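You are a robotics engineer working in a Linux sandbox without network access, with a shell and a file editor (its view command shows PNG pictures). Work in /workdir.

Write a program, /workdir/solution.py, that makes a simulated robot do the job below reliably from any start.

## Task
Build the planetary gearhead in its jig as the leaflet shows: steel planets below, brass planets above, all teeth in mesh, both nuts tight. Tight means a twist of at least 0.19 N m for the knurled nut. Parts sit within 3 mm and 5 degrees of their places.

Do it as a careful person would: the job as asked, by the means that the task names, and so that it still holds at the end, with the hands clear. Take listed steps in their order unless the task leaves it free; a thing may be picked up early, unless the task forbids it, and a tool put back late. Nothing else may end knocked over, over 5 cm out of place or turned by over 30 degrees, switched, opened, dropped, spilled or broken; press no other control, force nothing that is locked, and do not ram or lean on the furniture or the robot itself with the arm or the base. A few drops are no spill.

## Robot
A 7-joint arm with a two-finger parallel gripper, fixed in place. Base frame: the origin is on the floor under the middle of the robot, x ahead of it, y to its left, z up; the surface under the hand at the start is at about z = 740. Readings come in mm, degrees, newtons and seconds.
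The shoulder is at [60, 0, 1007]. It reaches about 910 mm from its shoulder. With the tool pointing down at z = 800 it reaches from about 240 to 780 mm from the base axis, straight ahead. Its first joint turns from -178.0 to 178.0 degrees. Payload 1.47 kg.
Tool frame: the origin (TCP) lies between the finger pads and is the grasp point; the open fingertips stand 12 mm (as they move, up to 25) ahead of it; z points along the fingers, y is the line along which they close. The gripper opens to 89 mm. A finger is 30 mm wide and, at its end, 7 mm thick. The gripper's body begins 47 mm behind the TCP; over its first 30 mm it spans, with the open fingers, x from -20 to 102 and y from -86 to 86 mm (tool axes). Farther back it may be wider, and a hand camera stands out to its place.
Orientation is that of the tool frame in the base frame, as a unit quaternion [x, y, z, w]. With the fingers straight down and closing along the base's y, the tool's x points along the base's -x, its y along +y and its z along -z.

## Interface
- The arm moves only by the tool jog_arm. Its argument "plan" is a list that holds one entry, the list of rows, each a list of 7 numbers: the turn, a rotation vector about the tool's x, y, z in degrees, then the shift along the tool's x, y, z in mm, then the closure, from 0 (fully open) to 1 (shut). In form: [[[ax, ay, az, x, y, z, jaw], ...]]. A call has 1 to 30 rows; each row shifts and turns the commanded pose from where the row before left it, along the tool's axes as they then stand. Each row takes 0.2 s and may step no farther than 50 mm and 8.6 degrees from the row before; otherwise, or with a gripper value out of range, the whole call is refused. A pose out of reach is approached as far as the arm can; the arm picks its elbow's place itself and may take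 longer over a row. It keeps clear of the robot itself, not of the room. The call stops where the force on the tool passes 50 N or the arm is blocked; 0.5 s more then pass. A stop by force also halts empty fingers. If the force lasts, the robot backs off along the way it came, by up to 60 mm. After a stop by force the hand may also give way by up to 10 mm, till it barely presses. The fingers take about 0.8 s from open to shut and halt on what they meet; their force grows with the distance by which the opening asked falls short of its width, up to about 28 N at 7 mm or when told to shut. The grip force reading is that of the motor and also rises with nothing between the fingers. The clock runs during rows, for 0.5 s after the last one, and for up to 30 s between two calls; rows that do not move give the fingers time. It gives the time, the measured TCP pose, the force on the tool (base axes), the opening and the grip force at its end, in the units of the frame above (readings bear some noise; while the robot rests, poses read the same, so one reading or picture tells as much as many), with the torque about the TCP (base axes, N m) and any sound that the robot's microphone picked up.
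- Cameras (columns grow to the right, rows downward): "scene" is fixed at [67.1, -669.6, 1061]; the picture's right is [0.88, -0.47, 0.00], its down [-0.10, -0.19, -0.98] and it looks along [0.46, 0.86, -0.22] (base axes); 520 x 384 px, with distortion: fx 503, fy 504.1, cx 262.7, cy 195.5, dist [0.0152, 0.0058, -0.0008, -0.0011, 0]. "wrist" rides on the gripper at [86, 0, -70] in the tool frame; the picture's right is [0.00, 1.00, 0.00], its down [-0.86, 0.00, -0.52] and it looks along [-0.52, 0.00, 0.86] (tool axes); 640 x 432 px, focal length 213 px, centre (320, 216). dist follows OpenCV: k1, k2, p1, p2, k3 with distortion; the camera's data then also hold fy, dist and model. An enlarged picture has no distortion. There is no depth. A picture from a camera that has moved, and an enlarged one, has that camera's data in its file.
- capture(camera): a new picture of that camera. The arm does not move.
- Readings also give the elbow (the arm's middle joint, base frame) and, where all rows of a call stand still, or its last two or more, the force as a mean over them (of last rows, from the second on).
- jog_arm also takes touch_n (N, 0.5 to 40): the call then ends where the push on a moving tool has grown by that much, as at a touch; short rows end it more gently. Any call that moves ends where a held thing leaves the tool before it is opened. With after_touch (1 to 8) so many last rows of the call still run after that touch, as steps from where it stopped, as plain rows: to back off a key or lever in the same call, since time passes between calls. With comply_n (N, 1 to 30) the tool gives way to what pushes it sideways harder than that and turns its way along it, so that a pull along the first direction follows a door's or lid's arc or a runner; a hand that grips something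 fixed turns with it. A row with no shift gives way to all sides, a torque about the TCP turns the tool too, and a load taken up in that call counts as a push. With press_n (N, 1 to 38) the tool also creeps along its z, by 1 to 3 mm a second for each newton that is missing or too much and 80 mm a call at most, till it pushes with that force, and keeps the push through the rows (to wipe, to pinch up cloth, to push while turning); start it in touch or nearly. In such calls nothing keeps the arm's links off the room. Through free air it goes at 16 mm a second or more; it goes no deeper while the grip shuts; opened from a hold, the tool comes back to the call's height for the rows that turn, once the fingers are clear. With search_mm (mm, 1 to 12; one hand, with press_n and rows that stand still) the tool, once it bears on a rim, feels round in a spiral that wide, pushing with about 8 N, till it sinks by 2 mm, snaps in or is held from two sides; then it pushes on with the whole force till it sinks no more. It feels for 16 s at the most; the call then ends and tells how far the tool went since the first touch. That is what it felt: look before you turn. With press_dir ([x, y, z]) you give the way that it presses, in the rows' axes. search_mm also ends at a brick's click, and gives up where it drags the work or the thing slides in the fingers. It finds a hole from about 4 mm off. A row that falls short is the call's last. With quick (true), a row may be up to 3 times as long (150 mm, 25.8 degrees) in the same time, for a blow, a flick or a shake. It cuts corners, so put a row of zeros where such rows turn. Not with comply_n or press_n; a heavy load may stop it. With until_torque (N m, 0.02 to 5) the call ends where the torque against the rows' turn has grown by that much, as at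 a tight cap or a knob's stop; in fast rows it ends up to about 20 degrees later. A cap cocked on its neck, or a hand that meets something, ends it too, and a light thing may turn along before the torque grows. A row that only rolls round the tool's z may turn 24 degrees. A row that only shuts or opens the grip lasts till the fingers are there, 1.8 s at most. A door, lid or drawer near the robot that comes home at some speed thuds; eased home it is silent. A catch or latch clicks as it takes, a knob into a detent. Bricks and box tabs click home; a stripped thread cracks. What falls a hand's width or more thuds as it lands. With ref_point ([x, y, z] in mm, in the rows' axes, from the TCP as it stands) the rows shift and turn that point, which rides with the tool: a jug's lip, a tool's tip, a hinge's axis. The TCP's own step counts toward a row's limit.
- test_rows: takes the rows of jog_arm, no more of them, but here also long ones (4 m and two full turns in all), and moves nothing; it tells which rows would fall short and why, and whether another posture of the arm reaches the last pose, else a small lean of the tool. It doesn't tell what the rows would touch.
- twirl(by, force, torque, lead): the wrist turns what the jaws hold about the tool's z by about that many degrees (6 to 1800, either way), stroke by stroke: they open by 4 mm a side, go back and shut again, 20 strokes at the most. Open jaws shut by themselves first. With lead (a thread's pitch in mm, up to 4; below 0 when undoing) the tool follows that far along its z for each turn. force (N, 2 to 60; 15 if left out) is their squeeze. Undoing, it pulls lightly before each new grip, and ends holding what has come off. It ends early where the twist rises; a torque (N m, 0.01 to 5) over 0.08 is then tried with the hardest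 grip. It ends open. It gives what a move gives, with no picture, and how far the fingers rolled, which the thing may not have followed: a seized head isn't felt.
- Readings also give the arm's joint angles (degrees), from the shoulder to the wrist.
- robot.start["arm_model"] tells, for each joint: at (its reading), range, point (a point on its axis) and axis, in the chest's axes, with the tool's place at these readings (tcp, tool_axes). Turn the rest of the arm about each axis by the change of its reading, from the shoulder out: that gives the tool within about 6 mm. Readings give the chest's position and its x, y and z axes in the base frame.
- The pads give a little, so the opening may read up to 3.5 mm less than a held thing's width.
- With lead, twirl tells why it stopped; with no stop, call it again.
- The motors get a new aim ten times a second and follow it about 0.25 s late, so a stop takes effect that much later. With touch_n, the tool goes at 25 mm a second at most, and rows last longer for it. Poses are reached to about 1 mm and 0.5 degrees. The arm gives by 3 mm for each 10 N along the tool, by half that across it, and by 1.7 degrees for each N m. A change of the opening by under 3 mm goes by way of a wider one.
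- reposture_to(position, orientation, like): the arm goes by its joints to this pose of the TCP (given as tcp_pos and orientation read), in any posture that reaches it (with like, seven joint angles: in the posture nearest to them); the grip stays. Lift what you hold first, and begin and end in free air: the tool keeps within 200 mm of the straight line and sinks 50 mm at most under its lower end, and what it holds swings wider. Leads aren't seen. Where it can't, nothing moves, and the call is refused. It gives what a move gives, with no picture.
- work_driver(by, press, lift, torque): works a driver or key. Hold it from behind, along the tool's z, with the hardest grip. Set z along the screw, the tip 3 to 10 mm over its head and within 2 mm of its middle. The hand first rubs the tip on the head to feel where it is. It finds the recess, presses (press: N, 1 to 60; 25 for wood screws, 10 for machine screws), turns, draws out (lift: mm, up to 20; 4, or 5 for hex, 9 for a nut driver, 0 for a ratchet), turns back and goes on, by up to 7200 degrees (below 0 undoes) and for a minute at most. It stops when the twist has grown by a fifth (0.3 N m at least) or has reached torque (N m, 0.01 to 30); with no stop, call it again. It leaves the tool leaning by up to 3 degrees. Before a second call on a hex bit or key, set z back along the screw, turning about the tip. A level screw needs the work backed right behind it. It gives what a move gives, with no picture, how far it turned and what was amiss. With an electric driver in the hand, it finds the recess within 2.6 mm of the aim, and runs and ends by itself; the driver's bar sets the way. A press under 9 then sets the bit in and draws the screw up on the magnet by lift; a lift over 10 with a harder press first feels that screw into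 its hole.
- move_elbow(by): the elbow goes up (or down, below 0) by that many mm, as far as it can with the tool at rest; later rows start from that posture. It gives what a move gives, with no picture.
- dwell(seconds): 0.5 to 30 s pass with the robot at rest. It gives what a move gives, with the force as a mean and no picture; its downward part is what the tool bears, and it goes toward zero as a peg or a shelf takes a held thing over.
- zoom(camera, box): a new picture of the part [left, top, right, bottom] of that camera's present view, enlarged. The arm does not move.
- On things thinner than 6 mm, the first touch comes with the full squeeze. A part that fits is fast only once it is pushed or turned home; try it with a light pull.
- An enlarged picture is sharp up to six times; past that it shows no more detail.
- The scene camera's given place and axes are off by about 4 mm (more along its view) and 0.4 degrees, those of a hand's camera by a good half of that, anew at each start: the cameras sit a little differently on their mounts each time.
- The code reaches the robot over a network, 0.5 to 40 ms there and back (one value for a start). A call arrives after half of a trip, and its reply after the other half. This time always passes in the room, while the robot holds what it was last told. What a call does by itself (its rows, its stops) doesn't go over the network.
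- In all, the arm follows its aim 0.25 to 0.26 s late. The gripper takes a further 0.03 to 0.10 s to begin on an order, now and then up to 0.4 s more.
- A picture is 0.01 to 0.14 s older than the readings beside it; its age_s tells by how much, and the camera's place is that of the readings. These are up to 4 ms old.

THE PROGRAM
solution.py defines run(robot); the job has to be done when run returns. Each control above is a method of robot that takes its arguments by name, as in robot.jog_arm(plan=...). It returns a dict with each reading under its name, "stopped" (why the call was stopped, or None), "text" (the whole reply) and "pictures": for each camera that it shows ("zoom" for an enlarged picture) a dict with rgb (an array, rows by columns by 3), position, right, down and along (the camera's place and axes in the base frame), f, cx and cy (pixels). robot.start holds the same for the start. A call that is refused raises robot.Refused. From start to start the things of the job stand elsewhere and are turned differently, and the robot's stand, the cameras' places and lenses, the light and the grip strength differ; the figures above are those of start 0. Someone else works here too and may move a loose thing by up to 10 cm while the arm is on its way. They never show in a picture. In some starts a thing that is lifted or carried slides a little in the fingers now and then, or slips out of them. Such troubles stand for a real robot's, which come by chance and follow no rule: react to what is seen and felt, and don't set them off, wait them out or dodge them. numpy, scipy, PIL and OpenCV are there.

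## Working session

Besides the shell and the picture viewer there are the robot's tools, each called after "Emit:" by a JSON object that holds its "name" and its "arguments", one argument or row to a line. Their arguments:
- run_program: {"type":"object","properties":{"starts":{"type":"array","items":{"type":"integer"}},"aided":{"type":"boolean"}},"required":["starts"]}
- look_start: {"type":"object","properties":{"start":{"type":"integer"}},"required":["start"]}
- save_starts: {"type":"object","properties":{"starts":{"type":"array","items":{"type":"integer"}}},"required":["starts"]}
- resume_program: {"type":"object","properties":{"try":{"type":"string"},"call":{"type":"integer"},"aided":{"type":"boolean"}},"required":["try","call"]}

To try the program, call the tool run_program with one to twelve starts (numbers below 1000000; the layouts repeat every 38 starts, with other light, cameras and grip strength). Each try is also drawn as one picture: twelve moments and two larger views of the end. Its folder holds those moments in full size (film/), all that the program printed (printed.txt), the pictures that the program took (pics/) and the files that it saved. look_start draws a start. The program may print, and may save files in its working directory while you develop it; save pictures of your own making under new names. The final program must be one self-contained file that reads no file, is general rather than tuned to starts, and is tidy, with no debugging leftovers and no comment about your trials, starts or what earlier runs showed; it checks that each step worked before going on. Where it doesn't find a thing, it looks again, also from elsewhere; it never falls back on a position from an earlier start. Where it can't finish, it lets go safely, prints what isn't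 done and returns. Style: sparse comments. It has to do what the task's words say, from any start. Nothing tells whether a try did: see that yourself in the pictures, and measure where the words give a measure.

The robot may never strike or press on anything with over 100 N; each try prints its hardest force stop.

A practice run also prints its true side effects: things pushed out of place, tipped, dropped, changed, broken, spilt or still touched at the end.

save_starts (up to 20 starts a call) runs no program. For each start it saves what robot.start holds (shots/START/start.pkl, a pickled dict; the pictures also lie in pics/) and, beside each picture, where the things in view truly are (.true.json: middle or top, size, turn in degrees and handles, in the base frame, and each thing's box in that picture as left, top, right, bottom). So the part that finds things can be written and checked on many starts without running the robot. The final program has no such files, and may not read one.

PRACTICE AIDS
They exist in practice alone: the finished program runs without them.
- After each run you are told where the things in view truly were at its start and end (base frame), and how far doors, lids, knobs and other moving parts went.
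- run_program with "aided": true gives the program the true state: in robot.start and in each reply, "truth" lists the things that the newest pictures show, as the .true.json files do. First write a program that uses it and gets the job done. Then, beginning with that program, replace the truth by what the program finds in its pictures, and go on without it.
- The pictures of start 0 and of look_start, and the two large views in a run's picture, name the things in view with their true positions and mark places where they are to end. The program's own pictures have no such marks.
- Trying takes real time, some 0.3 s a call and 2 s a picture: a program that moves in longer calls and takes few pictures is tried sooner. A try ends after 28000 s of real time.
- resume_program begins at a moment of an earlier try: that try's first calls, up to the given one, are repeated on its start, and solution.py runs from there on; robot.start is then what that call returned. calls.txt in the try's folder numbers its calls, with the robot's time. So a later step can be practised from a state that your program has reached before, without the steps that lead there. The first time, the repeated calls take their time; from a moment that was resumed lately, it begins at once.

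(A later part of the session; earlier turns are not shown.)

View /tmp/a.png

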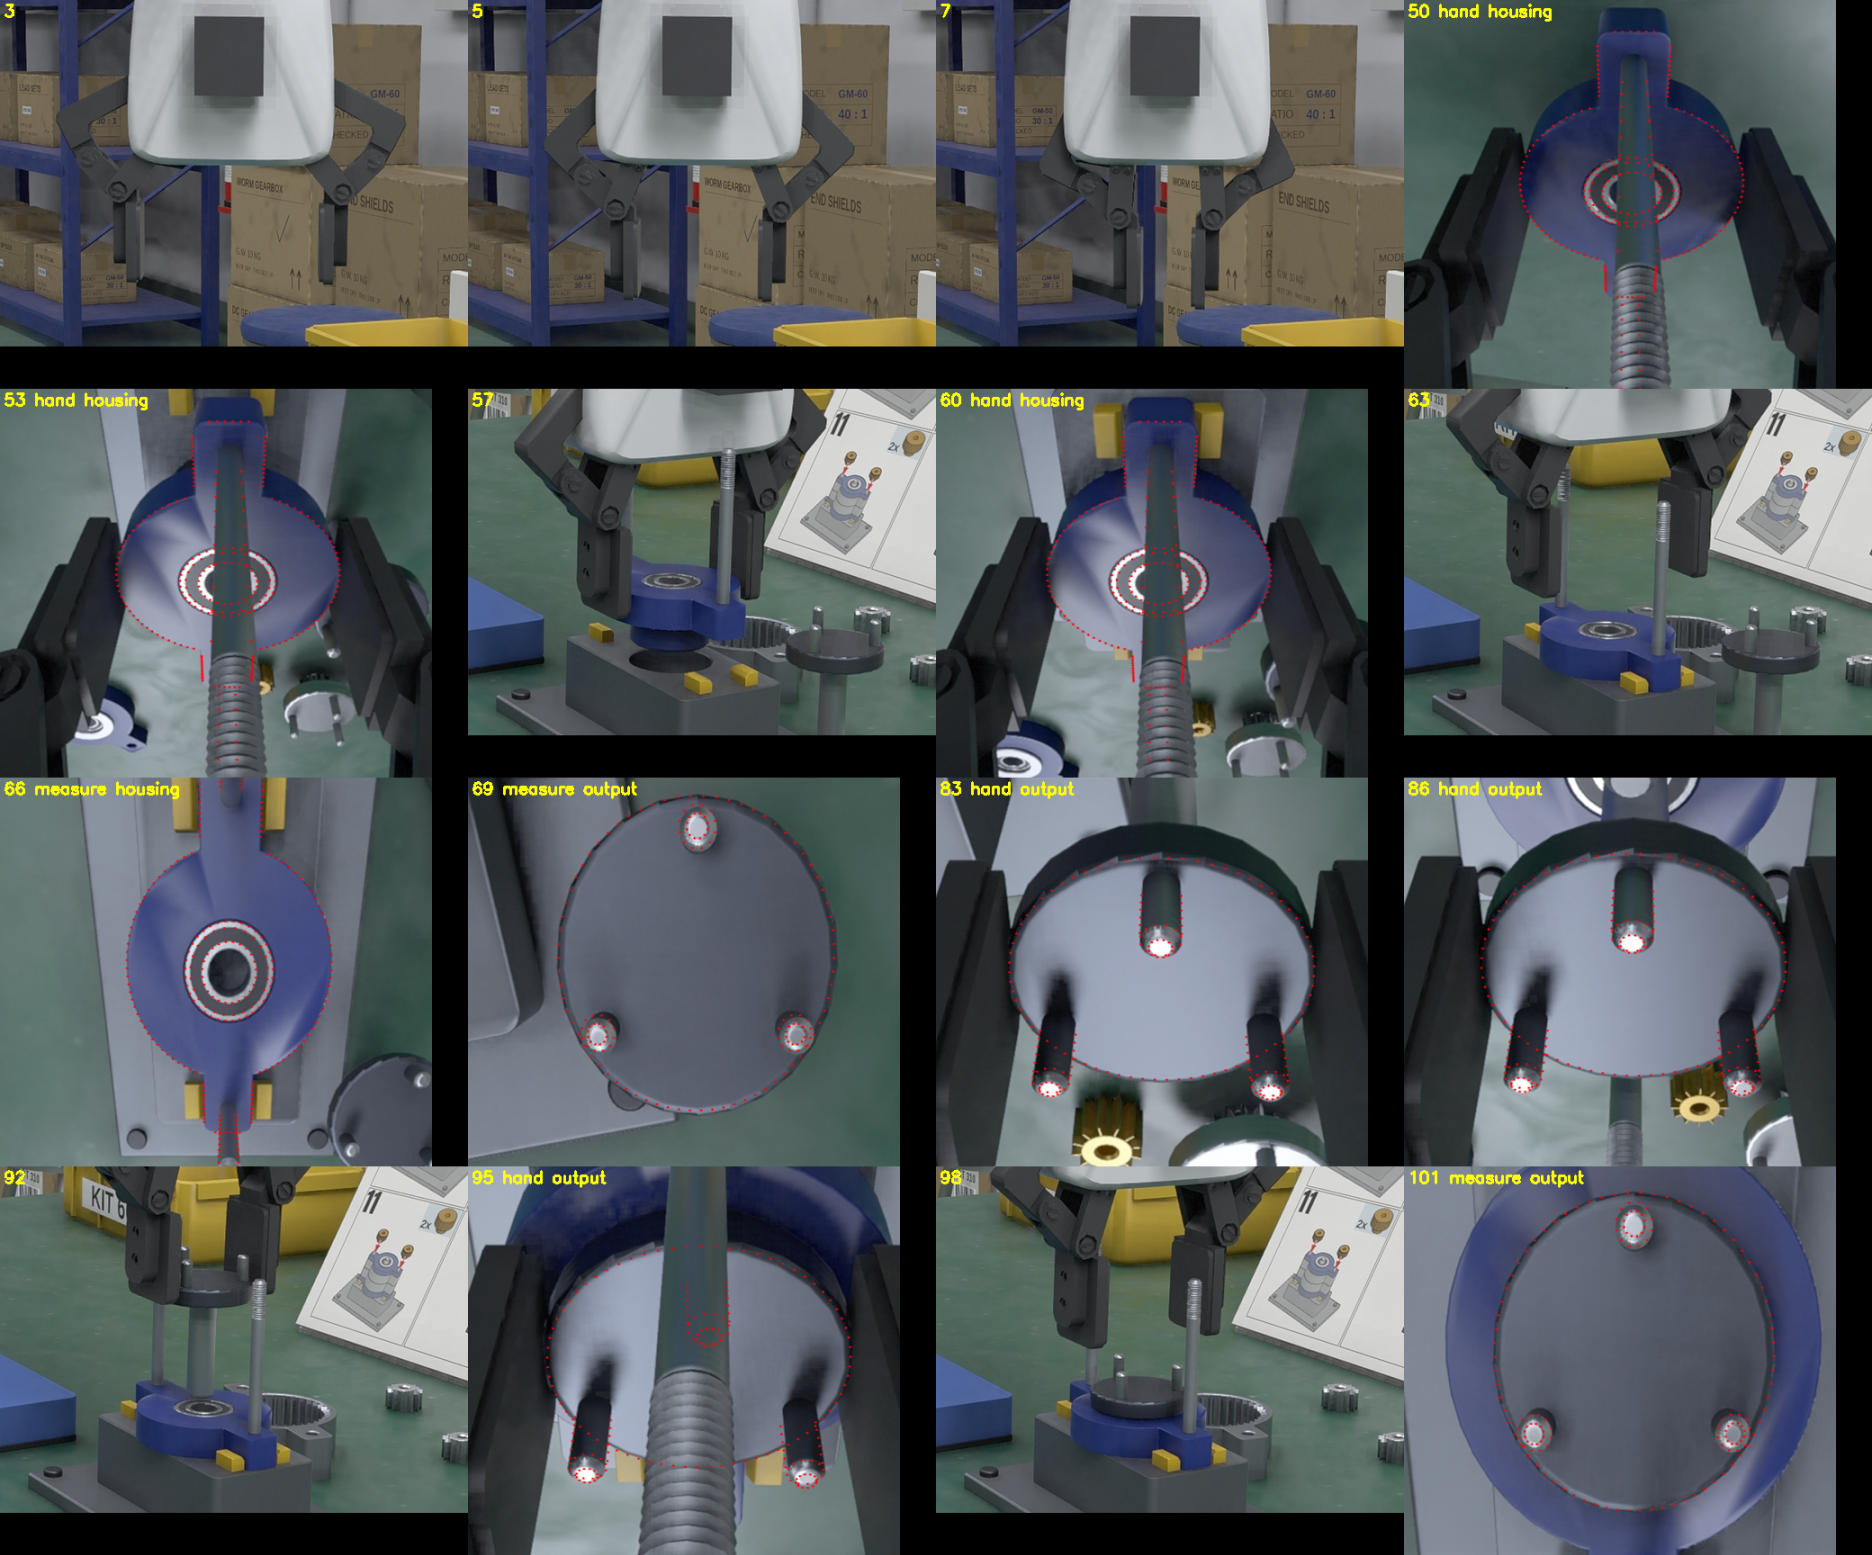

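```bash
cd /workdir && ls && ls dev runs && wc -l dev/*
```

```text
__pycache__
dev
pics
runs
shots
solution.py
start0
dev:
a_vision.py
b_arm.py
base0.py
build.sh
geo.py
mont.py
show.py
t1.py
z_log.py

runs:
001_start0
003_start0
004_start0
005_start0
006_start0
007_start0
008_start0
009_start0
  354 dev/a_vision.py
  137 dev/b_arm.py
   48 dev/base0.py
    5 dev/build.sh
   52 dev/geo.py
    9 dev/mont.py
   37 dev/show.py
  122 dev/t1.py
   59 dev/z_log.py
  823 total
```

```bash
cd /workdir && cat dev/a_vision.py
```

```text
"""Builds the two-stage planetary gearhead in its jig, in the leaflet's order."""
import cv2
import numpy as np
from scipy.optimize import least_squares
from scipy.spatial.transform import Rotation

UP = np.array([0.0, 0.0, 1.0])
BENCH_Z = 740.0


# ---------------------------------------------------------------- geometry

def unit(v):
    return v / np.linalg.norm(v, axis=-1, keepdims=True)


def wrap(angle, period=360.0):
    return (angle + period / 2) % period - period / 2


def rot(vector):
    return Rotation.from_rotvec(vector, degrees=True).as_matrix()


def rotvec(matrix):
    return Rotation.from_matrix(matrix).as_rotvec(degrees=True)


def rot_z(angle):
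    return rot([0, 0, angle])


def polar(radius, angle, z=0.0):
    return np.array([radius * np.cos(np.radians(angle)), radius * np.sin(np.radians(angle)), z])


def lean_of(axis):
    """Rotation vector of the shortest turn from straight up to the axis."""
    side = np.cross(UP, axis)
    size = np.linalg.norm(side)
    return side / max(size, 1e-9) * np.degrees(np.arctan2(size, axis[2]))


class Pose:
    def __init__(self, p, R=None):
        self.p = np.array(p, float)
        self.R = np.eye(3) if R is None else np.array(R, float)

    def __mul__(self, other):
        return Pose(self.p + self.R @ other.p, self.R @ other.R)

    def inverse(self):
        return Pose(-self.R.T @ self.p, self.R.T)

    def apply(self, points):
        return np.asarray(points, float) @ self.R.T + self.p

    def shifted(self, by):
        return Pose(self.p + by, self.R)

    @property
    def yaw(self):
        R = rot(lean_of(self.R[:, 2])).T @ self.R
        return float(np.degrees(np.arctan2(R[1, 0], R[0, 0])))

    @property
    def tilt(self):
        return float(np.linalg.norm(lean_of(self.R[:, 2])))


def upright(p, yaw=0.0):
    return Pose(p, rot_z(yaw))


# ---------------------------------------------------------------- edge models

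class Shape:
    """Edges of a part, in mm from the middle of its foot: steps, bright ridges and shaft outlines."""

    def __init__(self):
        self.points, self.tangents = np.zeros((0, 3)), np.zeros((0, 3))
        self.ridge = np.zeros(0, bool)
        self.shafts = []

    def add(self, points, tangents, ridge=False):
        self.points = np.vstack([self.points, points])
        self.tangents = np.vstack([self.tangents, np.broadcast_to(tangents, points.shape)])
        self.ridge = np.r_[self.ridge, np.full(len(points), ridge)]
        return self

    def arc(self, radius, z, count, at=(0, 0), start=0.0, end=360.0):
        a = np.radians(start + (np.arange(count) + 0.5) * (end - start) / count)
        points = np.c_[at[0] + radius * np.cos(a), at[1] + radius * np.sin(a), np.full(count, z)]
        return self.add(points, np.c_[-np.sin(a), np.cos(a), 0 * a])

    def line(self, a, b, count, ridge=False):
        a, b = np.array(a, float), np.array(b, float)
        return self.add(a + np.outer((np.arange(count) + 0.5) / count, b - a), unit(b - a), ridge)

    def teeth(self, number, first, inner, outer, z, count):
        for angle in first + np.arange(number) * 360 / number:
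            self.line(polar(inner, angle, z), polar(outer, angle, z), count, ridge=True)
        return self

    def shaft(self, radius, low, high, count, at=(0, 0)):
        self.shafts.append((np.array([at[0], at[1], 0.0]), radius, np.linspace(low, high, count)))
        return self

    def eared(self, z):
        for s in (1, -1):
            self.arc(29.8, z, 36, start=90 * s - 72, end=90 * s + 72)
            self.line((47.9 * s, -5, z), (47.9 * s, 5, z), 6)
            for t in (1, -1):
                self.line((31 * s, 7.9 * t, z), (45 * s, 7.9 * t, z), 12)
        return self

    def seen_from(self, eye):
        points, tangents, ridge = [self.points], [self.tangents], [self.ridge]
        for centre, radius, heights in self.shafts:
            across = (eye - centre) * [1, 1, 0]
            if np.linalg.norm(across) < 0.25 * abs(eye[2] - heights[-1]):
                continue
            side = np.cross(UP, unit(across)) * radius
            for s in (1, -1):
                points.append(centre + s * side + np.outer(heights, UP))
                tangents.append(np.tile(UP, (len(heights), 1)))
                ridge.append(np.zeros(len(heights), bool))
        return np.vstack(points), np.vstack(tangents), np.concatenate(ridge)


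PIN_RADIUS = 16.8
STUD = 40.0


def carrier_shape(top):
    shape = Shape().arc(21.0, top - 0.3, 72)
    for angle in (0, 120, 240):
        at = polar(PIN_RADIUS, angle)
        shape.arc(1.4, top + 11.6, 12, at).arc(2.45, top + 10.2, 12, at).shaft(2.5, top + 2, top + 9, 6, at)
    return shape


def make_shapes():
    planet = Shape().arc(6.58, 12, 36).arc(3.4, 12, 24).teeth(12, 0, 7.2, 9.4, 12, 4)
    housing = Shape().eared(27.8).arc(12.85, 28, 36).arc(11.3, 28, 24).arc(7.9, 28, 24)
    ring = Shape().eared(21.2).arc(27.3, 21.4, 60).teeth(36, 5, 24.2, 26.2, 21.0, 2)
    cover = Shape().eared(9.9).arc(17.58, 12.1, 60)
    for s in (1, -1):
        housing.shaft(2.5, 35, 75, 10, (STUD * s, 0))
        ring.arc(3.6, 21.4, 16, (STUD * s, 0))
        cover.arc(3.6, 10, 16, (STUD * s, 0))
    sun = Shape().arc(4.0, 33, 24).arc(5.9, 31, 24).shaft(5.95, 18, 30, 8).teeth(12, 0, 7.2, 9.4, 14, 4)
    return {'housing': housing, 'output': carrier_shape(52.2), 'middle': carrier_shape(20.4), 'steel': planet,
            'brass': planet, 'ring': ring, 'sun': sun, 'cover': cover,
            'nut': Shape().arc(12.08, 20, 60).arc(3.2, 20, 24)}


SHAPES = make_shapes()


# ---------------------------------------------------------------- pictures

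class View:
    def __init__(self, picture, mount):
        self.rgb = np.asarray(picture['rgb'])
        self.f, self.centre = float(picture['f']), np.array([picture['cx'], picture['cy']], float)
        u, _, v = np.linalg.svd(np.array([picture['right'], picture['down'], picture['along']], float).T)
        self.told = Pose(picture['position'], u @ v)
        self.size = np.array(self.rgb.shape[1::-1], float)
        self.smooth = cv2.GaussianBlur(self.rgb.astype(np.float32), (0, 0), 0.8)
        self.correct(mount)

    def correct(self, mount):
        self.camera = self.told * Pose(mount[:3], rot(mount[3:]))

    def depth(self, points):
        return (points - self.camera.p) @ self.camera.R[:, 2]

    def project(self, points):
        d = (points - self.camera.p) @ self.camera.R
        return self.centre + self.f * d[..., :2] / np.maximum(d[..., 2:], 1e-3)

    def on_plane(self, pixels, z):
        pixels = np.asarray(pixels, float)
        rays = np.concatenate([(pixels - self.centre) / self.f, np.ones(pixels.shape[:-1] + (1,))], -1)
        rays = rays @ self.camera.R.T
        return self.camera.p + rays * (z - self.camera.p[2]) / np.minimum(rays[..., 2:], -1e-3)

    def inside(self, pixels, margin=1.0):
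        return np.all((pixels >= margin) & (pixels <= self.size - 1 - margin), axis=-1)

    def sample(self, pixels, image=None):
        grid = pixels.reshape(-1, pixels.shape[-2], 2).astype(np.float32)
        image = self.smooth if image is None else image
        out = cv2.remap(image, grid, None, cv2.INTER_LINEAR, borderMode=cv2.BORDER_REPLICATE)
        return out.reshape(pixels.shape[:-1] + image.shape[2:])

    def response(self, points, tangents, ridge, offsets):
        """Edge strength (0 to 1) at offsets (mm) across model edges; also their pixels, normals and px per mm."""
        pixels = self.project(points)
        along = unit(self.project(points + 0.1 * tangents) - pixels + 1e-9)
        normal = np.stack([along[..., 1], -along[..., 0]], -1)
        scale = self.f / np.maximum(self.depth(points), 1.0)
        at = pixels[..., None, :] + normal[..., None, :] * (scale[..., None] * offsets)[..., None]
        reach = np.where(ridge, np.maximum(0.45 * scale, 1.5), 1.0)
        step = (normal * reach[..., None])[..., None, :]
        left, middle, right = self.sample(at - step), self.sample(at), self.sample(at + step)
        line = np.maximum((middle - np.maximum(left, right)).sum(-1), 0) / 1.7
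        strength = np.where(ridge[..., None], line, np.linalg.norm(right - left, axis=-1))
        return strength / (strength + 12.0) * self.inside(at, 3), pixels, normal, scale


def match(shape, view, pose, reach):
    """Model points that have an edge within reach (mm), with that edge's pixel, normal and weight."""
    points, tangents, ridge = shape.seen_from(pose.inverse().apply(view.camera.p))
    offsets = np.linspace(-reach, reach, 2 * int(np.clip(reach / 0.06, 6, 30)) + 1)
    g, pixels, normal, scale = view.response(pose.apply(points), tangents @ pose.R.T, ridge, offsets)
    peak = (g[:, 1:-1] >= g[:, :-2]) & (g[:, 1:-1] > g[:, 2:])
    rated = g[:, 1:-1] * peak * (1 - 0.5 * (offsets[1:-1] / reach) ** 2)
    k, i = rated.argmax(1) + 1, np.arange(len(points))
    a, b, c = g[i, k - 1], g[i, k], g[i, k + 1]
    shift = offsets[k] + (offsets[1] - offsets[0]) * np.clip(0.5 * (a - c) / (a - 2 * b + c - 1e-9), -1, 1)
    weight = b * (rated.max(1) > 0.15)
    return points, pixels + normal * (shift * scale)[:, None], normal, weight, shift


STANDING = (50, 50, 0.01, 0.01, 0.01, 50)
FREE = (50, 50, 50, 50, 50, 50)


def refine(shape, views, pose, sigma=STANDING, reaches=(1.2, 0.8, 0.5, 0.35, 0.35), axes=np.eye(3)):
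    """Fits the pose to the edges. sigma: how far it may shift (mm) and turn (degrees) along and about axes."""
    first = pose
    pivot = shape.points.mean(0) * UP
    prior = 0.15 / (np.array(sigma, float) * np.r_[1, 1, 1, np.full(3, np.pi / 180)])
    for reach in reaches:
        found = [match(shape, view, pose, reach) for view in views]
        for _ in range(3):
            middle = pose.apply(pivot)
            gone = np.r_[axes.T @ (middle - first.apply(pivot)), axes.T @ np.radians(rotvec(pose.R @ first.R.T))]
            rows, errors = [np.diag(prior)], [-prior * gone]
            for view, (points, pixels, normal, weight, _) in zip(views, found):
                world = pose.apply(points)
                now = view.project(world)
                slope = np.c_[normal, -((now - view.centre) * normal).sum(1) / view.f] @ view.camera.R.T
                error = ((pixels - now) * normal).sum(1) * view.depth(world) / view.f
                w = np.sqrt(weight / (1 + (error / (0.35 * reach)) ** 2))
                rows.append(np.c_[slope @ axes, np.cross(world - middle, slope) @ axes] * w[:, None])
                errors.append(error * w)
            step = np.linalg.lstsq(np.vstack(rows), np.concatenate(errors), rcond=None)[0]
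            R = rot(np.degrees(axes @ step[3:])) @ pose.R
            pose = Pose(middle + axes @ step[:3] - R @ pivot, R)
    return pose, support(shape, views, pose)


def support(shape, views, pose):
    """Mean strength of the edges that lie on the model."""
    parts = []
    for view in views:
        _, _, _, weight, shift = match(shape, view, pose, 0.6)
        parts.append(weight * np.exp(-(shift / 0.3) ** 2))
    return float(np.concatenate(parts).mean())


def rate(shape, view, poses, slack=0.0):
    """Mean edge strength on the model for each of some poses that lie close together."""
    points, tangents, ridge = shape.seen_from(poses[len(poses) // 2].inverse().apply(view.camera.p))
    R, p = np.array([q.R for q in poses]), np.array([q.p for q in poses])
    offsets = np.array([-slack, 0, slack]) if slack else np.zeros(1)
    out = []
    for i in range(0, len(poses), 60):
        turned = R[i:i + 60].transpose(0, 2, 1)
        g = view.response(points @ turned + p[i:i + 60, None], tangents @ turned, ridge[None], offsets)[0]
        out.append(g.max(-1).mean(-1))
    return np.concatenate(out)


def best_turn(shape, view, pose, span, step, slack=0.15):
    poses = [pose * upright([0, 0, 0], a) for a in np.arange(-span / 2, span / 2, step)]
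    return poses[int(np.argmax(rate(shape, view, poses, slack)))]


def best_shift(shape, view, pose, span, step, axes=np.eye(3)[:, :2]):
    g = np.arange(-span, span + step / 2, step)
    poses = [pose.shifted(axes @ [a, b]) for a in g for b in g]
    return poses[int(np.argmax(rate(shape, view, poses, step / 2.5)))]


# ---------------------------------------------------------------- the jig and the camera's mount

JIG_TOP = 40.0
LOCATORS = [np.array([[s * u, t * v, JIG_TOP + z] for u in (34.15, 45.95)
                      for v, z in ((8.73, 0.4), (14.92, 0.4), (14.92, 6), (10.1, 6), (8.73, 3.8))])
            for s in (1, -1) for t in (1, -1)]


def yellowness(rgb):
    rgb = rgb.astype(np.float32)
    return (rgb[..., 0] + rgb[..., 1]) / 2 - rgb[..., 2]


def outside(corners, pixels):
    """Signed distance of pixels from the convex outline of the corners."""
    hull = corners[cv2.convexHull(corners.astype(np.float32), returnPoints=False)[:, 0]]
    side = unit(np.roll(hull, -1, 0) - hull)
    normal = np.c_[side[:, 1], -side[:, 0]]
    normal *= np.sign(((hull - hull.mean(0)) * normal).sum(1))[:, None]
    return ((pixels[:, None] - hull) * normal).sum(-1).max(1)


def locator_outlines(view, jig):
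    yellow = yellowness(view.rgb)
    out = []
    for corners in LOCATORS:
        pixels = view.project(jig.apply(corners))
        size = np.ptp(pixels, axis=0).max()
        if not view.inside(pixels, 0.4 * size).all():
            continue
        low = np.maximum(pixels.min(0) - 0.6 * size, 0).astype(int)
        high = (pixels.max(0) + 0.6 * size).astype(int)
        patch = cv2.resize(yellow[low[1]:high[1], low[0]:high[0]], None, fx=4, fy=4, interpolation=cv2.INTER_CUBIC)
        level = np.percentile(patch, 97)
        area = cv2.contourArea(cv2.convexHull(pixels.astype(np.float32)))
        mask = (patch > 0.35 * level).astype(np.uint8)
        for contour in cv2.findContours(mask, cv2.RETR_EXTERNAL, cv2.CHAIN_APPROX_NONE)[0]:
            if level > 25 and 0.85 < cv2.contourArea(contour) / 16 / area < 1.15:
                edge = (contour[::max(1, len(contour) // 40), 0] + 0.5) / 4 - 0.5 + low
                if np.linalg.norm(edge.mean(0) - pixels.mean(0)) < 0.55 * size:
                    out.append((corners, edge))
    return out


def calibrate(views, jig, mount):
    """The jig's pose and the error of the camera's mount, from the locators seen from all sides."""
    x = np.r_[jig.p, jig.yaw, mount]
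    spread = np.r_[1e3, 1e3, 3.0, 1e3, 2.0, 2.0, 2.0, 0.3, 0.3, 0.3]
    usual = np.r_[jig.p[:2], BENCH_Z, jig.yaw, np.zeros(6)]

    def errors(x, outlines):
        pose, out = upright(x[:3], x[3]), [(x - usual) / spread * 0.3]
        for view, seen in zip(views, outlines):
            view.correct(x[4:])
            scale = view.depth(pose.apply(UP * JIG_TOP)) / view.f
            out += [outside(view.project(pose.apply(corners)), edge) * scale for corners, edge in seen]
        return np.concatenate(out)

    for _ in range(2):
        errors(x, [[] for _ in views])
        outlines = [locator_outlines(view, upright(x[:3], x[3])) for view in views]
        fit = least_squares(errors, x, args=(outlines,), loss='soft_l1', f_scale=0.3)
        x = fit.x
    return upright(x[:3], x[3]), x[4:], sum(map(len, outlines)), float(np.median(np.abs(fit.fun)))
```

```bash
cd /workdir && cat dev/b_arm.py dev/t1.py dev/z_log.py dev/build.sh dev/show.py
```

```text
# ---------------------------------------------------------------- the arm

OPEN = 89.0
SHOULDER = np.array([60.0, 0.0, 1007.0])
FLIP = np.diag([1.0, -1.0, -1.0])
CAMERA = np.array([86.0, 0.0, -70.0])
LEVEL = np.zeros(3)
ROLL_LIMIT = 166.0


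class Trouble(Exception):
    pass


def tip_ahead(gap):
    """How far the fingertips stand ahead of the TCP."""
    return np.sqrt(55.0 ** 2 - (gap / 2 - 9.0) ** 2) - 30.0


def azimuth(p):
    return float(np.degrees(np.arctan2(p[1] - SHOULDER[1], p[0] - SHOULDER[0])))


class Aim(Pose):
    """A tool pose. The heading of the tool's x is not wrapped, so it also fixes the wrist's roll."""

    def __init__(self, p, heading, lean=LEVEL):
        self.heading, self.lean = float(heading), np.array(lean, float)
        super().__init__(p, rot(lean) @ rot_z(heading) @ FLIP)

    @staticmethod
    def of(pose, near):
        turned = Pose(pose.p, pose.R @ FLIP)
        return Aim(pose.p, near + wrap(turned.yaw - near), lean_of(turned.R[:, 2]))

    def shifted(self, by):
        return Aim(self.p + by, self.heading, self.lean)

    def at_height(self, z):
        return self.shifted(UP * (z - self.p[2]))

    def toward(self, other, t):
        return Aim(self.p + t * (other.p - self.p), self.heading + t * (other.heading - self.heading),
                   self.lean + t * (other.lean - self.lean))

    def in_reach(self, margin=8.0):
        flange = self.p - 247.0 * self.R[:, 2]
        inward = SHOULDER - flange
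        inward = unit(inward - (inward @ self.R[:, 2]) * self.R[:, 2])
        stretch = np.linalg.norm(flange + 76.0 * inward - SHOULDER)
        return 150.0 < stretch < 645.0 - margin and abs(azimuth(self.p) - self.heading) <= ROLL_LIMIT


class Arm:
    def __init__(self, robot):
        self.robot = robot
        self.mount = np.zeros(6)
        self.jaw = 0.0
        start = robot.start
        self.pose = Aim(start['tcp_pos'], azimuth(start['tcp_pos']) - start['joint angles'][6])
        self.read(start)
        view = View(start['pictures']['wrist'], self.mount)
        self.camera = self.pose.inverse() * view.told
        self.focal, self.centre, self.size = view.f, view.centre, view.size

    def read(self, reply, near=None):
        measured = Pose(reply['tcp_pos'], Rotation.from_quat(reply['orientation']).as_matrix())
        if near is None:
            near = azimuth(measured.p) - reply['joint angles'][6]
        self.pose = Aim.of(measured, near)
        self.gap = float(reply['finger_gap'])
        self.force = np.array(reply.get('mean force', reply['force']), float)
        self.reply = reply
        return reply

    def run(self, rows, **options):
        rows = [[float(v) for v in row] for row in rows]
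        for i in range(0, len(rows), 30):
            self.read(self.robot.jog_arm(plan=[rows[i:i + 30]], **options))
            if self.reply['stopped']:
                break
        return self.reply['stopped']

    def still(self, count=1):
        return [[0, 0, 0, 0, 0, 0, self.jaw]] * count

    def rows_through(self, aims, step, turn=8.0):
        rows, last = [], self.pose
        for aim in aims:
            tipping = np.linalg.norm(aim.lean - last.lean)
            count = max(np.linalg.norm(aim.p - last.p) / step, (abs(aim.heading - last.heading) + tipping) / turn)
            count = max(1, int(np.ceil(count)))
            previous = last
            for i in range(count):
                here = last.toward(aim, (i + 1) / count)
                change = previous.inverse() * here
                rows.append([*rotvec(change.R), *change.p, self.jaw])
                previous = here
            last = aim
        return rows

    def move(self, *aims, step=40.0, **options):
        return self.run(self.rows_through(aims, step), **options)

    def glide(self, aim, step=5.0, comply=30.0, **options):
        """A short move in the compliant mode, which lands more exactly."""
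        return self.run(self.rows_through([aim], step, 3.0), comply_n=comply, **options)

    def settle(self, aim, within=0.25):
        for _ in range(5):
            off = aim.p - self.pose.p
            if np.hypot(*off[:2]) < within and abs(off[2]) < 0.8 and np.linalg.norm(rotvec(aim.R.T @ self.pose.R)) < 0.35:
                return
            self.glide(aim)

    def set_gap(self, gap):
        self.jaw = float(np.clip(1 - gap / OPEN, 0, 1))
        self.run(self.still(2))

    def unwind(self, aim):
        """Goes by the joints to the aim, with the elbow up."""
        turn = azimuth(aim.p)
        self.read(self.robot.reposture_to(
            position=[float(v) for v in aim.p], orientation=[float(v) for v in Rotation.from_matrix(aim.R).as_quat()],
            like=[turn, 0.0, 0.0, 110.0, 0.0, 70.0, turn - aim.heading]))

    def look(self, point, radius):
        """An enlarged picture of the ball about the point."""
        d = (self.pose * self.camera).inverse().apply(point)
        middle = self.centre + self.focal * d[:2] / d[2]
        half = radius * self.focal * np.linalg.norm(d) / d[2] ** 2
        half = np.clip(half / self.size[1], 1 / 12, 0.5) * self.size
        middle = np.clip(middle, half, self.size - half)
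        box = [int(round(v)) for v in (*(middle - half), *(middle + half))]
        return View(self.robot.zoom(camera='wrist', box=box)['pictures']['zoom'], self.mount)


NAMES = {'output housing': ('housing', 0), 'output carrier': ('output', 90), 'middle carrier': ('middle', 90), 'sun gear': ('sun', 15),
         'steel planet gear': ('steel', 0), 'brass planet gear': ('brass', 0), 'toothed ring': ('ring', 0), 'input cover': ('cover', 0), 'knurled nut': ('nut', 0)}
GRIP = {'housing': (60, 17), 'output': (42.6, 46), 'middle': (42.6, 15), 'steel': (19, 2.5), 'brass': (19, 2.5), 'ring': (60, 6), 'sun': (12, 18), 'cover': (60, 1.5), 'nut': (25, 9)}
TOP = {'housing': 28, 'output': 52, 'middle': 20, 'steel': 12, 'brass': 12, 'ring': 21, 'sun': 25, 'cover': 10, 'nut': 20}
RAD = {'housing': 50, 'output': 26, 'middle': 26, 'steel': 12, 'brass': 12, 'ring': 50, 'sun': 14, 'cover': 50, 'nut': 15}


class Job:
    def __init__(self, robot):
        self.robot, self.arm = robot, Arm(robot)
        self.parts = [(NAMES[t['name']][0], upright([*t['centre'][:2], BENCH_Z], t['yaw'] + NAMES[t['name']][1])) for t in robot.start['truth'] if t['name'] in NAMES]

    def travel(self, aim, z=900):
        a = self.arm
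        z = max(z, aim.p[2])
        a.move(a.pose.at_height(max(z, a.pose.p[2])), aim.at_height(z), aim)

    def view_from(self, point, heading, height, back=0.0, roll=0.0):
        aim = Aim([0, 0, 0], heading, polar(roll, heading))
        eye = point + rot(aim.lean) @ (UP * height + polar(back, heading))
        self.travel(aim.shifted(eye - aim.R @ CAMERA))
        self.arm.run(self.arm.still())

    def find_jig(self, guess):
        views = []
        for heading, height, back, roll in ((90, 165, 0, 0), (90, 170, 86, 20), (135, 260, 60, 0), (30, 165, 40, -20), (-30, 165, 40, 20), (-90, 165, 0, 0), (-135, 260, 100, 0), (-90, 170, 86, -20)):
            self.view_from(guess.apply(UP * JIG_TOP), heading, height, back, roll)
            views.append(self.arm.look(guess.apply(UP * JIG_TOP), 58))
        self.jig, self.arm.mount, n, e = calibrate(views, guess, np.zeros(6))
        note('jig', self.jig.p, self.jig.yaw, self.arm.mount, n, e)

    def measure(self, kind, pose, heading, sigma=STANDING, span=3):
        top = pose.apply(UP * TOP[kind])
        self.view_from(top, heading, max(170, 960 - top[2]), 10)
        view = self.arm.look(top, RAD[kind])
        new, s = refine(SHAPES[kind], [view], best_shift(SHAPES[kind], view, pose, span, 0.5), sigma)
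        keep_fit('measure', kind, view, new)
        note('measure', kind, new.p, new.p - pose.p, new.yaw, new.tilt, s)
        return new

    def in_hand(self, kind, held):
        a = self.arm
        pose = a.pose * held
        view = a.look(pose.apply(UP * TOP[kind]), RAD[kind])
        new, s = refine(SHAPES[kind], [view], best_shift(SHAPES[kind], view, pose, 1.5, 0.5), (50, 50, 0.1, 1, 1, 50), axes=a.pose.R)
        free, s2 = refine(SHAPES[kind], [view], new, FREE)
        keep_fit('hand', kind, view, new)
        d, d2 = a.pose.R.T @ (new.apply(UP * TOP[kind]) - pose.apply(UP * TOP[kind])), a.pose.R.T @ (free.apply(UP * TOP[kind]) - pose.apply(UP * TOP[kind]))
        note('hand', kind, d, a.pose.R.T @ rotvec(new.R @ pose.R.T), s, 'free', d2, a.pose.R.T @ rotvec(free.R @ pose.R.T), s2, 'gap', a.gap)
        return a.pose.inverse() * new

    def fetch(self, kind, first, period, near, offset=0.0):
        a = self.arm
        i = [k for k, _ in self.parts].index(kind)
        pose = self.parts.pop(i)[1]
        pose.p[2] = self.jig.p[2]
        width, tip = GRIP[kind]
        heading = near + wrap(pose.yaw + first - near, period)
        pose = self.measure(kind, pose, heading)
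        heading += wrap(pose.yaw + first - heading, period)
        aim = Aim(pose.p + UP * (tip + tip_ahead(width)) - polar(offset, heading), heading)
        a.jaw = 1 - (width + 10) / OPEN
        above = aim.shifted(UP * 35)
        self.travel(above, 870)
        a.settle(above)
        stop = a.glide(aim, touch_n=5)
        a.settle(aim)
        a.set_gap(0)
        note('gripped', kind, stop, a.pose.p - aim.p, a.gap, a.force, a.reply['gripper_force'])
        held = a.pose.inverse() * pose
        a.glide(a.pose.shifted(UP * 15))
        return self.in_hand(kind, held)

    def insert(self, kind, held, target, near, rise, z=900, touch=6):
        a = self.arm
        above = Aim.of(target.shifted(UP * rise) * held.inverse(), near)
        self.travel(above, z)
        a.run(a.still())
        held = self.in_hand(kind, held)
        above = Aim.of(target.shifted(UP * rise) * held.inverse(), near)
        a.settle(above)
        note('above', a.pose.p - above.p, 'lean', above.lean, a.pose.heading)
        self.robot.zoom(camera='scene', box=self.box)
        stop = a.glide(above.shifted(-UP * (rise + 4)), step=3, comply=3, touch_n=touch)
        a.run(a.still(3))
        note('insert', kind, stop, 'part at', (a.pose * held).p - target.p, a.force)
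        self.in_hand(kind, held)
        return held

    def release(self, kind, wider=8):
        a = self.arm
        a.set_gap(GRIP[kind][0] + wider)
        note('released', a.gap, a.force)
        a.glide(a.pose.shifted(UP * 30), step=10)
        self.robot.zoom(camera='scene', box=self.box)


def run(robot):
    j = Job(robot)
    a = j.arm
    j.box = [255, 175, 370, 260]
    a.unwind(Aim([450, 100, 950], 62))
    scene = View(robot.start['pictures']['scene'], np.zeros(6))
    for gap in (89, 60, 25):
        a.set_gap(gap)
        u, v = scene.project(a.pose.p + UP * 45)
        robot.zoom(camera='scene', box=[int(u - 68), int(v - 50), int(u + 68), int(v + 50)])
        note('gripper', a.pose.p, a.pose.heading, a.gap)
    a.set_gap(89)
    j.find_jig(upright([540, 50, BENCH_Z], 90))
    held = j.fetch('housing', 0, 180, 20)
    j.insert('housing', held, j.jig.shifted(UP * 26), 90, 22, 900) if abs(wrap(Pose([0, 0, 0], held.R.T @ FLIP).yaw)) < 90 else j.insert('housing', held, j.jig.shifted(UP * 26) * upright([0, 0, 0], 180), 90, 22, 900)
    seat = a.pose * held
    j.release('housing')
    base = j.measure('housing', upright(seat.p, seat.yaw), 90, (50, 50, 50, .01, .01, 50))
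    top = base.apply(UP * 28)
    held = j.fetch('output', 0, 60, 90)
    yaw = (Aim([0, 0, 0], 90) * held).yaw
    held = j.insert('output', held, upright(top - UP * 45, yaw), 90, 50, 950)
    seat = a.pose * held
    j.release('output')
    carrier = j.measure('output', upright(seat.p, seat.yaw), 90, (50, 50, 50, .01, .01, 50))


# ---- development logging
import pickle as _pk, time as _time, os as _os
np.set_printoptions(precision=2, suppress=True, linewidth=220)
_LOG = []
_FITS = []


class _Rec:
    def __init__(self, robot, replay=None, upto=0):
        self._r, self.Refused = robot, robot.Refused
        self._replay, self._upto, self._n = replay, upto, 0
        self.start = replay[0][2] if replay else robot.start
        _LOG.append(('start', {}, self.start))

    def __getattr__(self, name):
        def call(**k):
            self._n += 1
            if self._n <= self._upto:
                n, _, out = self._replay[self._n]
                assert n == name, ('replay differs', self._n, n, name)
                if isinstance(out, str):
                    _LOG.append((name, k, out))
                    raise self.Refused(out)
                out = dict(out)
                out['pictures'] = {c: dict(p, rgb=cv2.imdecode(p['rgb'], 1)) for c, p in out['pictures'].items()}
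            else:
                try:
                    out = getattr(self._r, name)(**k)
                except self.Refused as e:
                    _LOG.append((name, k, str(e)))
                    raise
            keep = dict(out)
            keep['pictures'] = {c: dict(p, rgb=cv2.imencode('.png', np.asarray(p['rgb']))[1]) for c, p in out.get('pictures', {}).items()}
            _LOG.append((name, k, keep))
            return out
        return call


def note(*a):
    print('[%d]' % (len(_LOG) - 1), *[round(float(x), 2) if isinstance(x, (float, np.floating)) else x for x in a])


def keep_fit(tag, kind, view, pose):
    _FITS.append((tag, kind, len(_LOG) - 1, view.camera.p, view.camera.R, pose.p, pose.R))


_run = run


def run(robot):
    replay = _pk.load(open(REPLAY[0], 'rb'))[0] if REPLAY else None
    t = _time.time()
    try:
        _run(_Rec(robot, replay, REPLAY[1] if REPLAY else 0))
    finally:
        _pk.dump((_LOG, _FITS), open('log.pkl', 'wb'))
        print('real', round(_time.time() - t), 's')
#!/bin/bash
# usage: build.sh taskfile [run_dir call]
cd /workdir
{ cat dev/a_vision.py dev/b_arm.py ${1:-dev/c_task.py}; if [ -n "$2" ]; then echo "REPLAY = ('/workdir/runs/$2/log.pkl', $3)"; else echo "REPLAY = None"; fi; cat dev/z_log.py; } > solution.py
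python3 -m py_compile solution.py
# usage: show.py run_dir [cols scale] [tags or call numbers...]  -> /tmp/a.png with overlays
import sys,pickle
exec(open('/workdir/dev/a_vision.py').read())
def load(run):
    import glob
    d=glob.glob('/workdir/runs/%s*'%run)[0]
    return pickle.load(open(d+'/log.pkl','rb'))
def picture(L,n):
    p=list(L[n][2]['pictures'].values())[-1];return dict(p,rgb=cv2.imdecode(p['rgb'],1) if n else p['rgb'])
def overlay(im,v,kind,pose,col=(255,0,0)):
    P,_,_=SHAPES[kind].seen_from(pose.inverse().apply(v.camera.p))
    for q in v.project(pose.apply(P)): cv2.circle(im,tuple(int(x) for x in np.round(q*16)),10,col,-1,cv2.LINE_AA,4)
def montage(ims,cols,sc,out='/tmp/a.png'):
    h=max(i.shape[0] for i in ims);w=max(i.shape[1] for i in ims)
    o=np.zeros((h*((len(ims)+cols-1)//cols),w*cols,3),'u1')
    for k,i in enumerate(ims): o[k//cols*h:k//cols*h+i.shape[0],k%cols*w:k%cols*w+i.shape[1]]=i
    cv2.imwrite(out,cv2.resize(o,None,fx=sc,fy=sc,interpolation=cv2.INTER_AREA if sc<1 else cv2.INTER_CUBIC)[...,::-1])
bright=lambda im:(255*(im/255)**.7).astype('u1')
if __name__=='__main__':
    L,F=load(sys.argv[1]);cols,sc=int(sys.argv[2]),float(sys.argv[3]);sel=sys.argv[4:]
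    ns=[n for n in range(1,len(L)) if not isinstance(L[n][2],str) and L[n][2]['pictures']]
    def want(n):
        for s in sel:
            if s[0].isdigit():
                a=[int(x) for x in s.split('-')]
                if a[0]<=n<=a[-1]: return True
            elif any(f[2]==n and s in f[0]+' '+f[1] for f in F): return True
        return not sel
    ims=[]
    for n in filter(want,ns):
        p=picture(L,n);im=bright(p['rgb']);v=View(p,np.zeros(6));t=str(n)
        for f in F:
            if f[2]==n:
                v.camera=Pose(f[3],f[4]);overlay(im,v,f[1],Pose(f[5],f[6]));t+=' '+f[0]+' '+f[1]
        if im.shape[1]==640 and p['f']>220: im=im[:,80:560].copy()
        cv2.putText(im,t[:40],(4,18),0,.6,(255,255,0),2);ims.append(im)
    print(len(ims));montage(ims,cols,sc)
```

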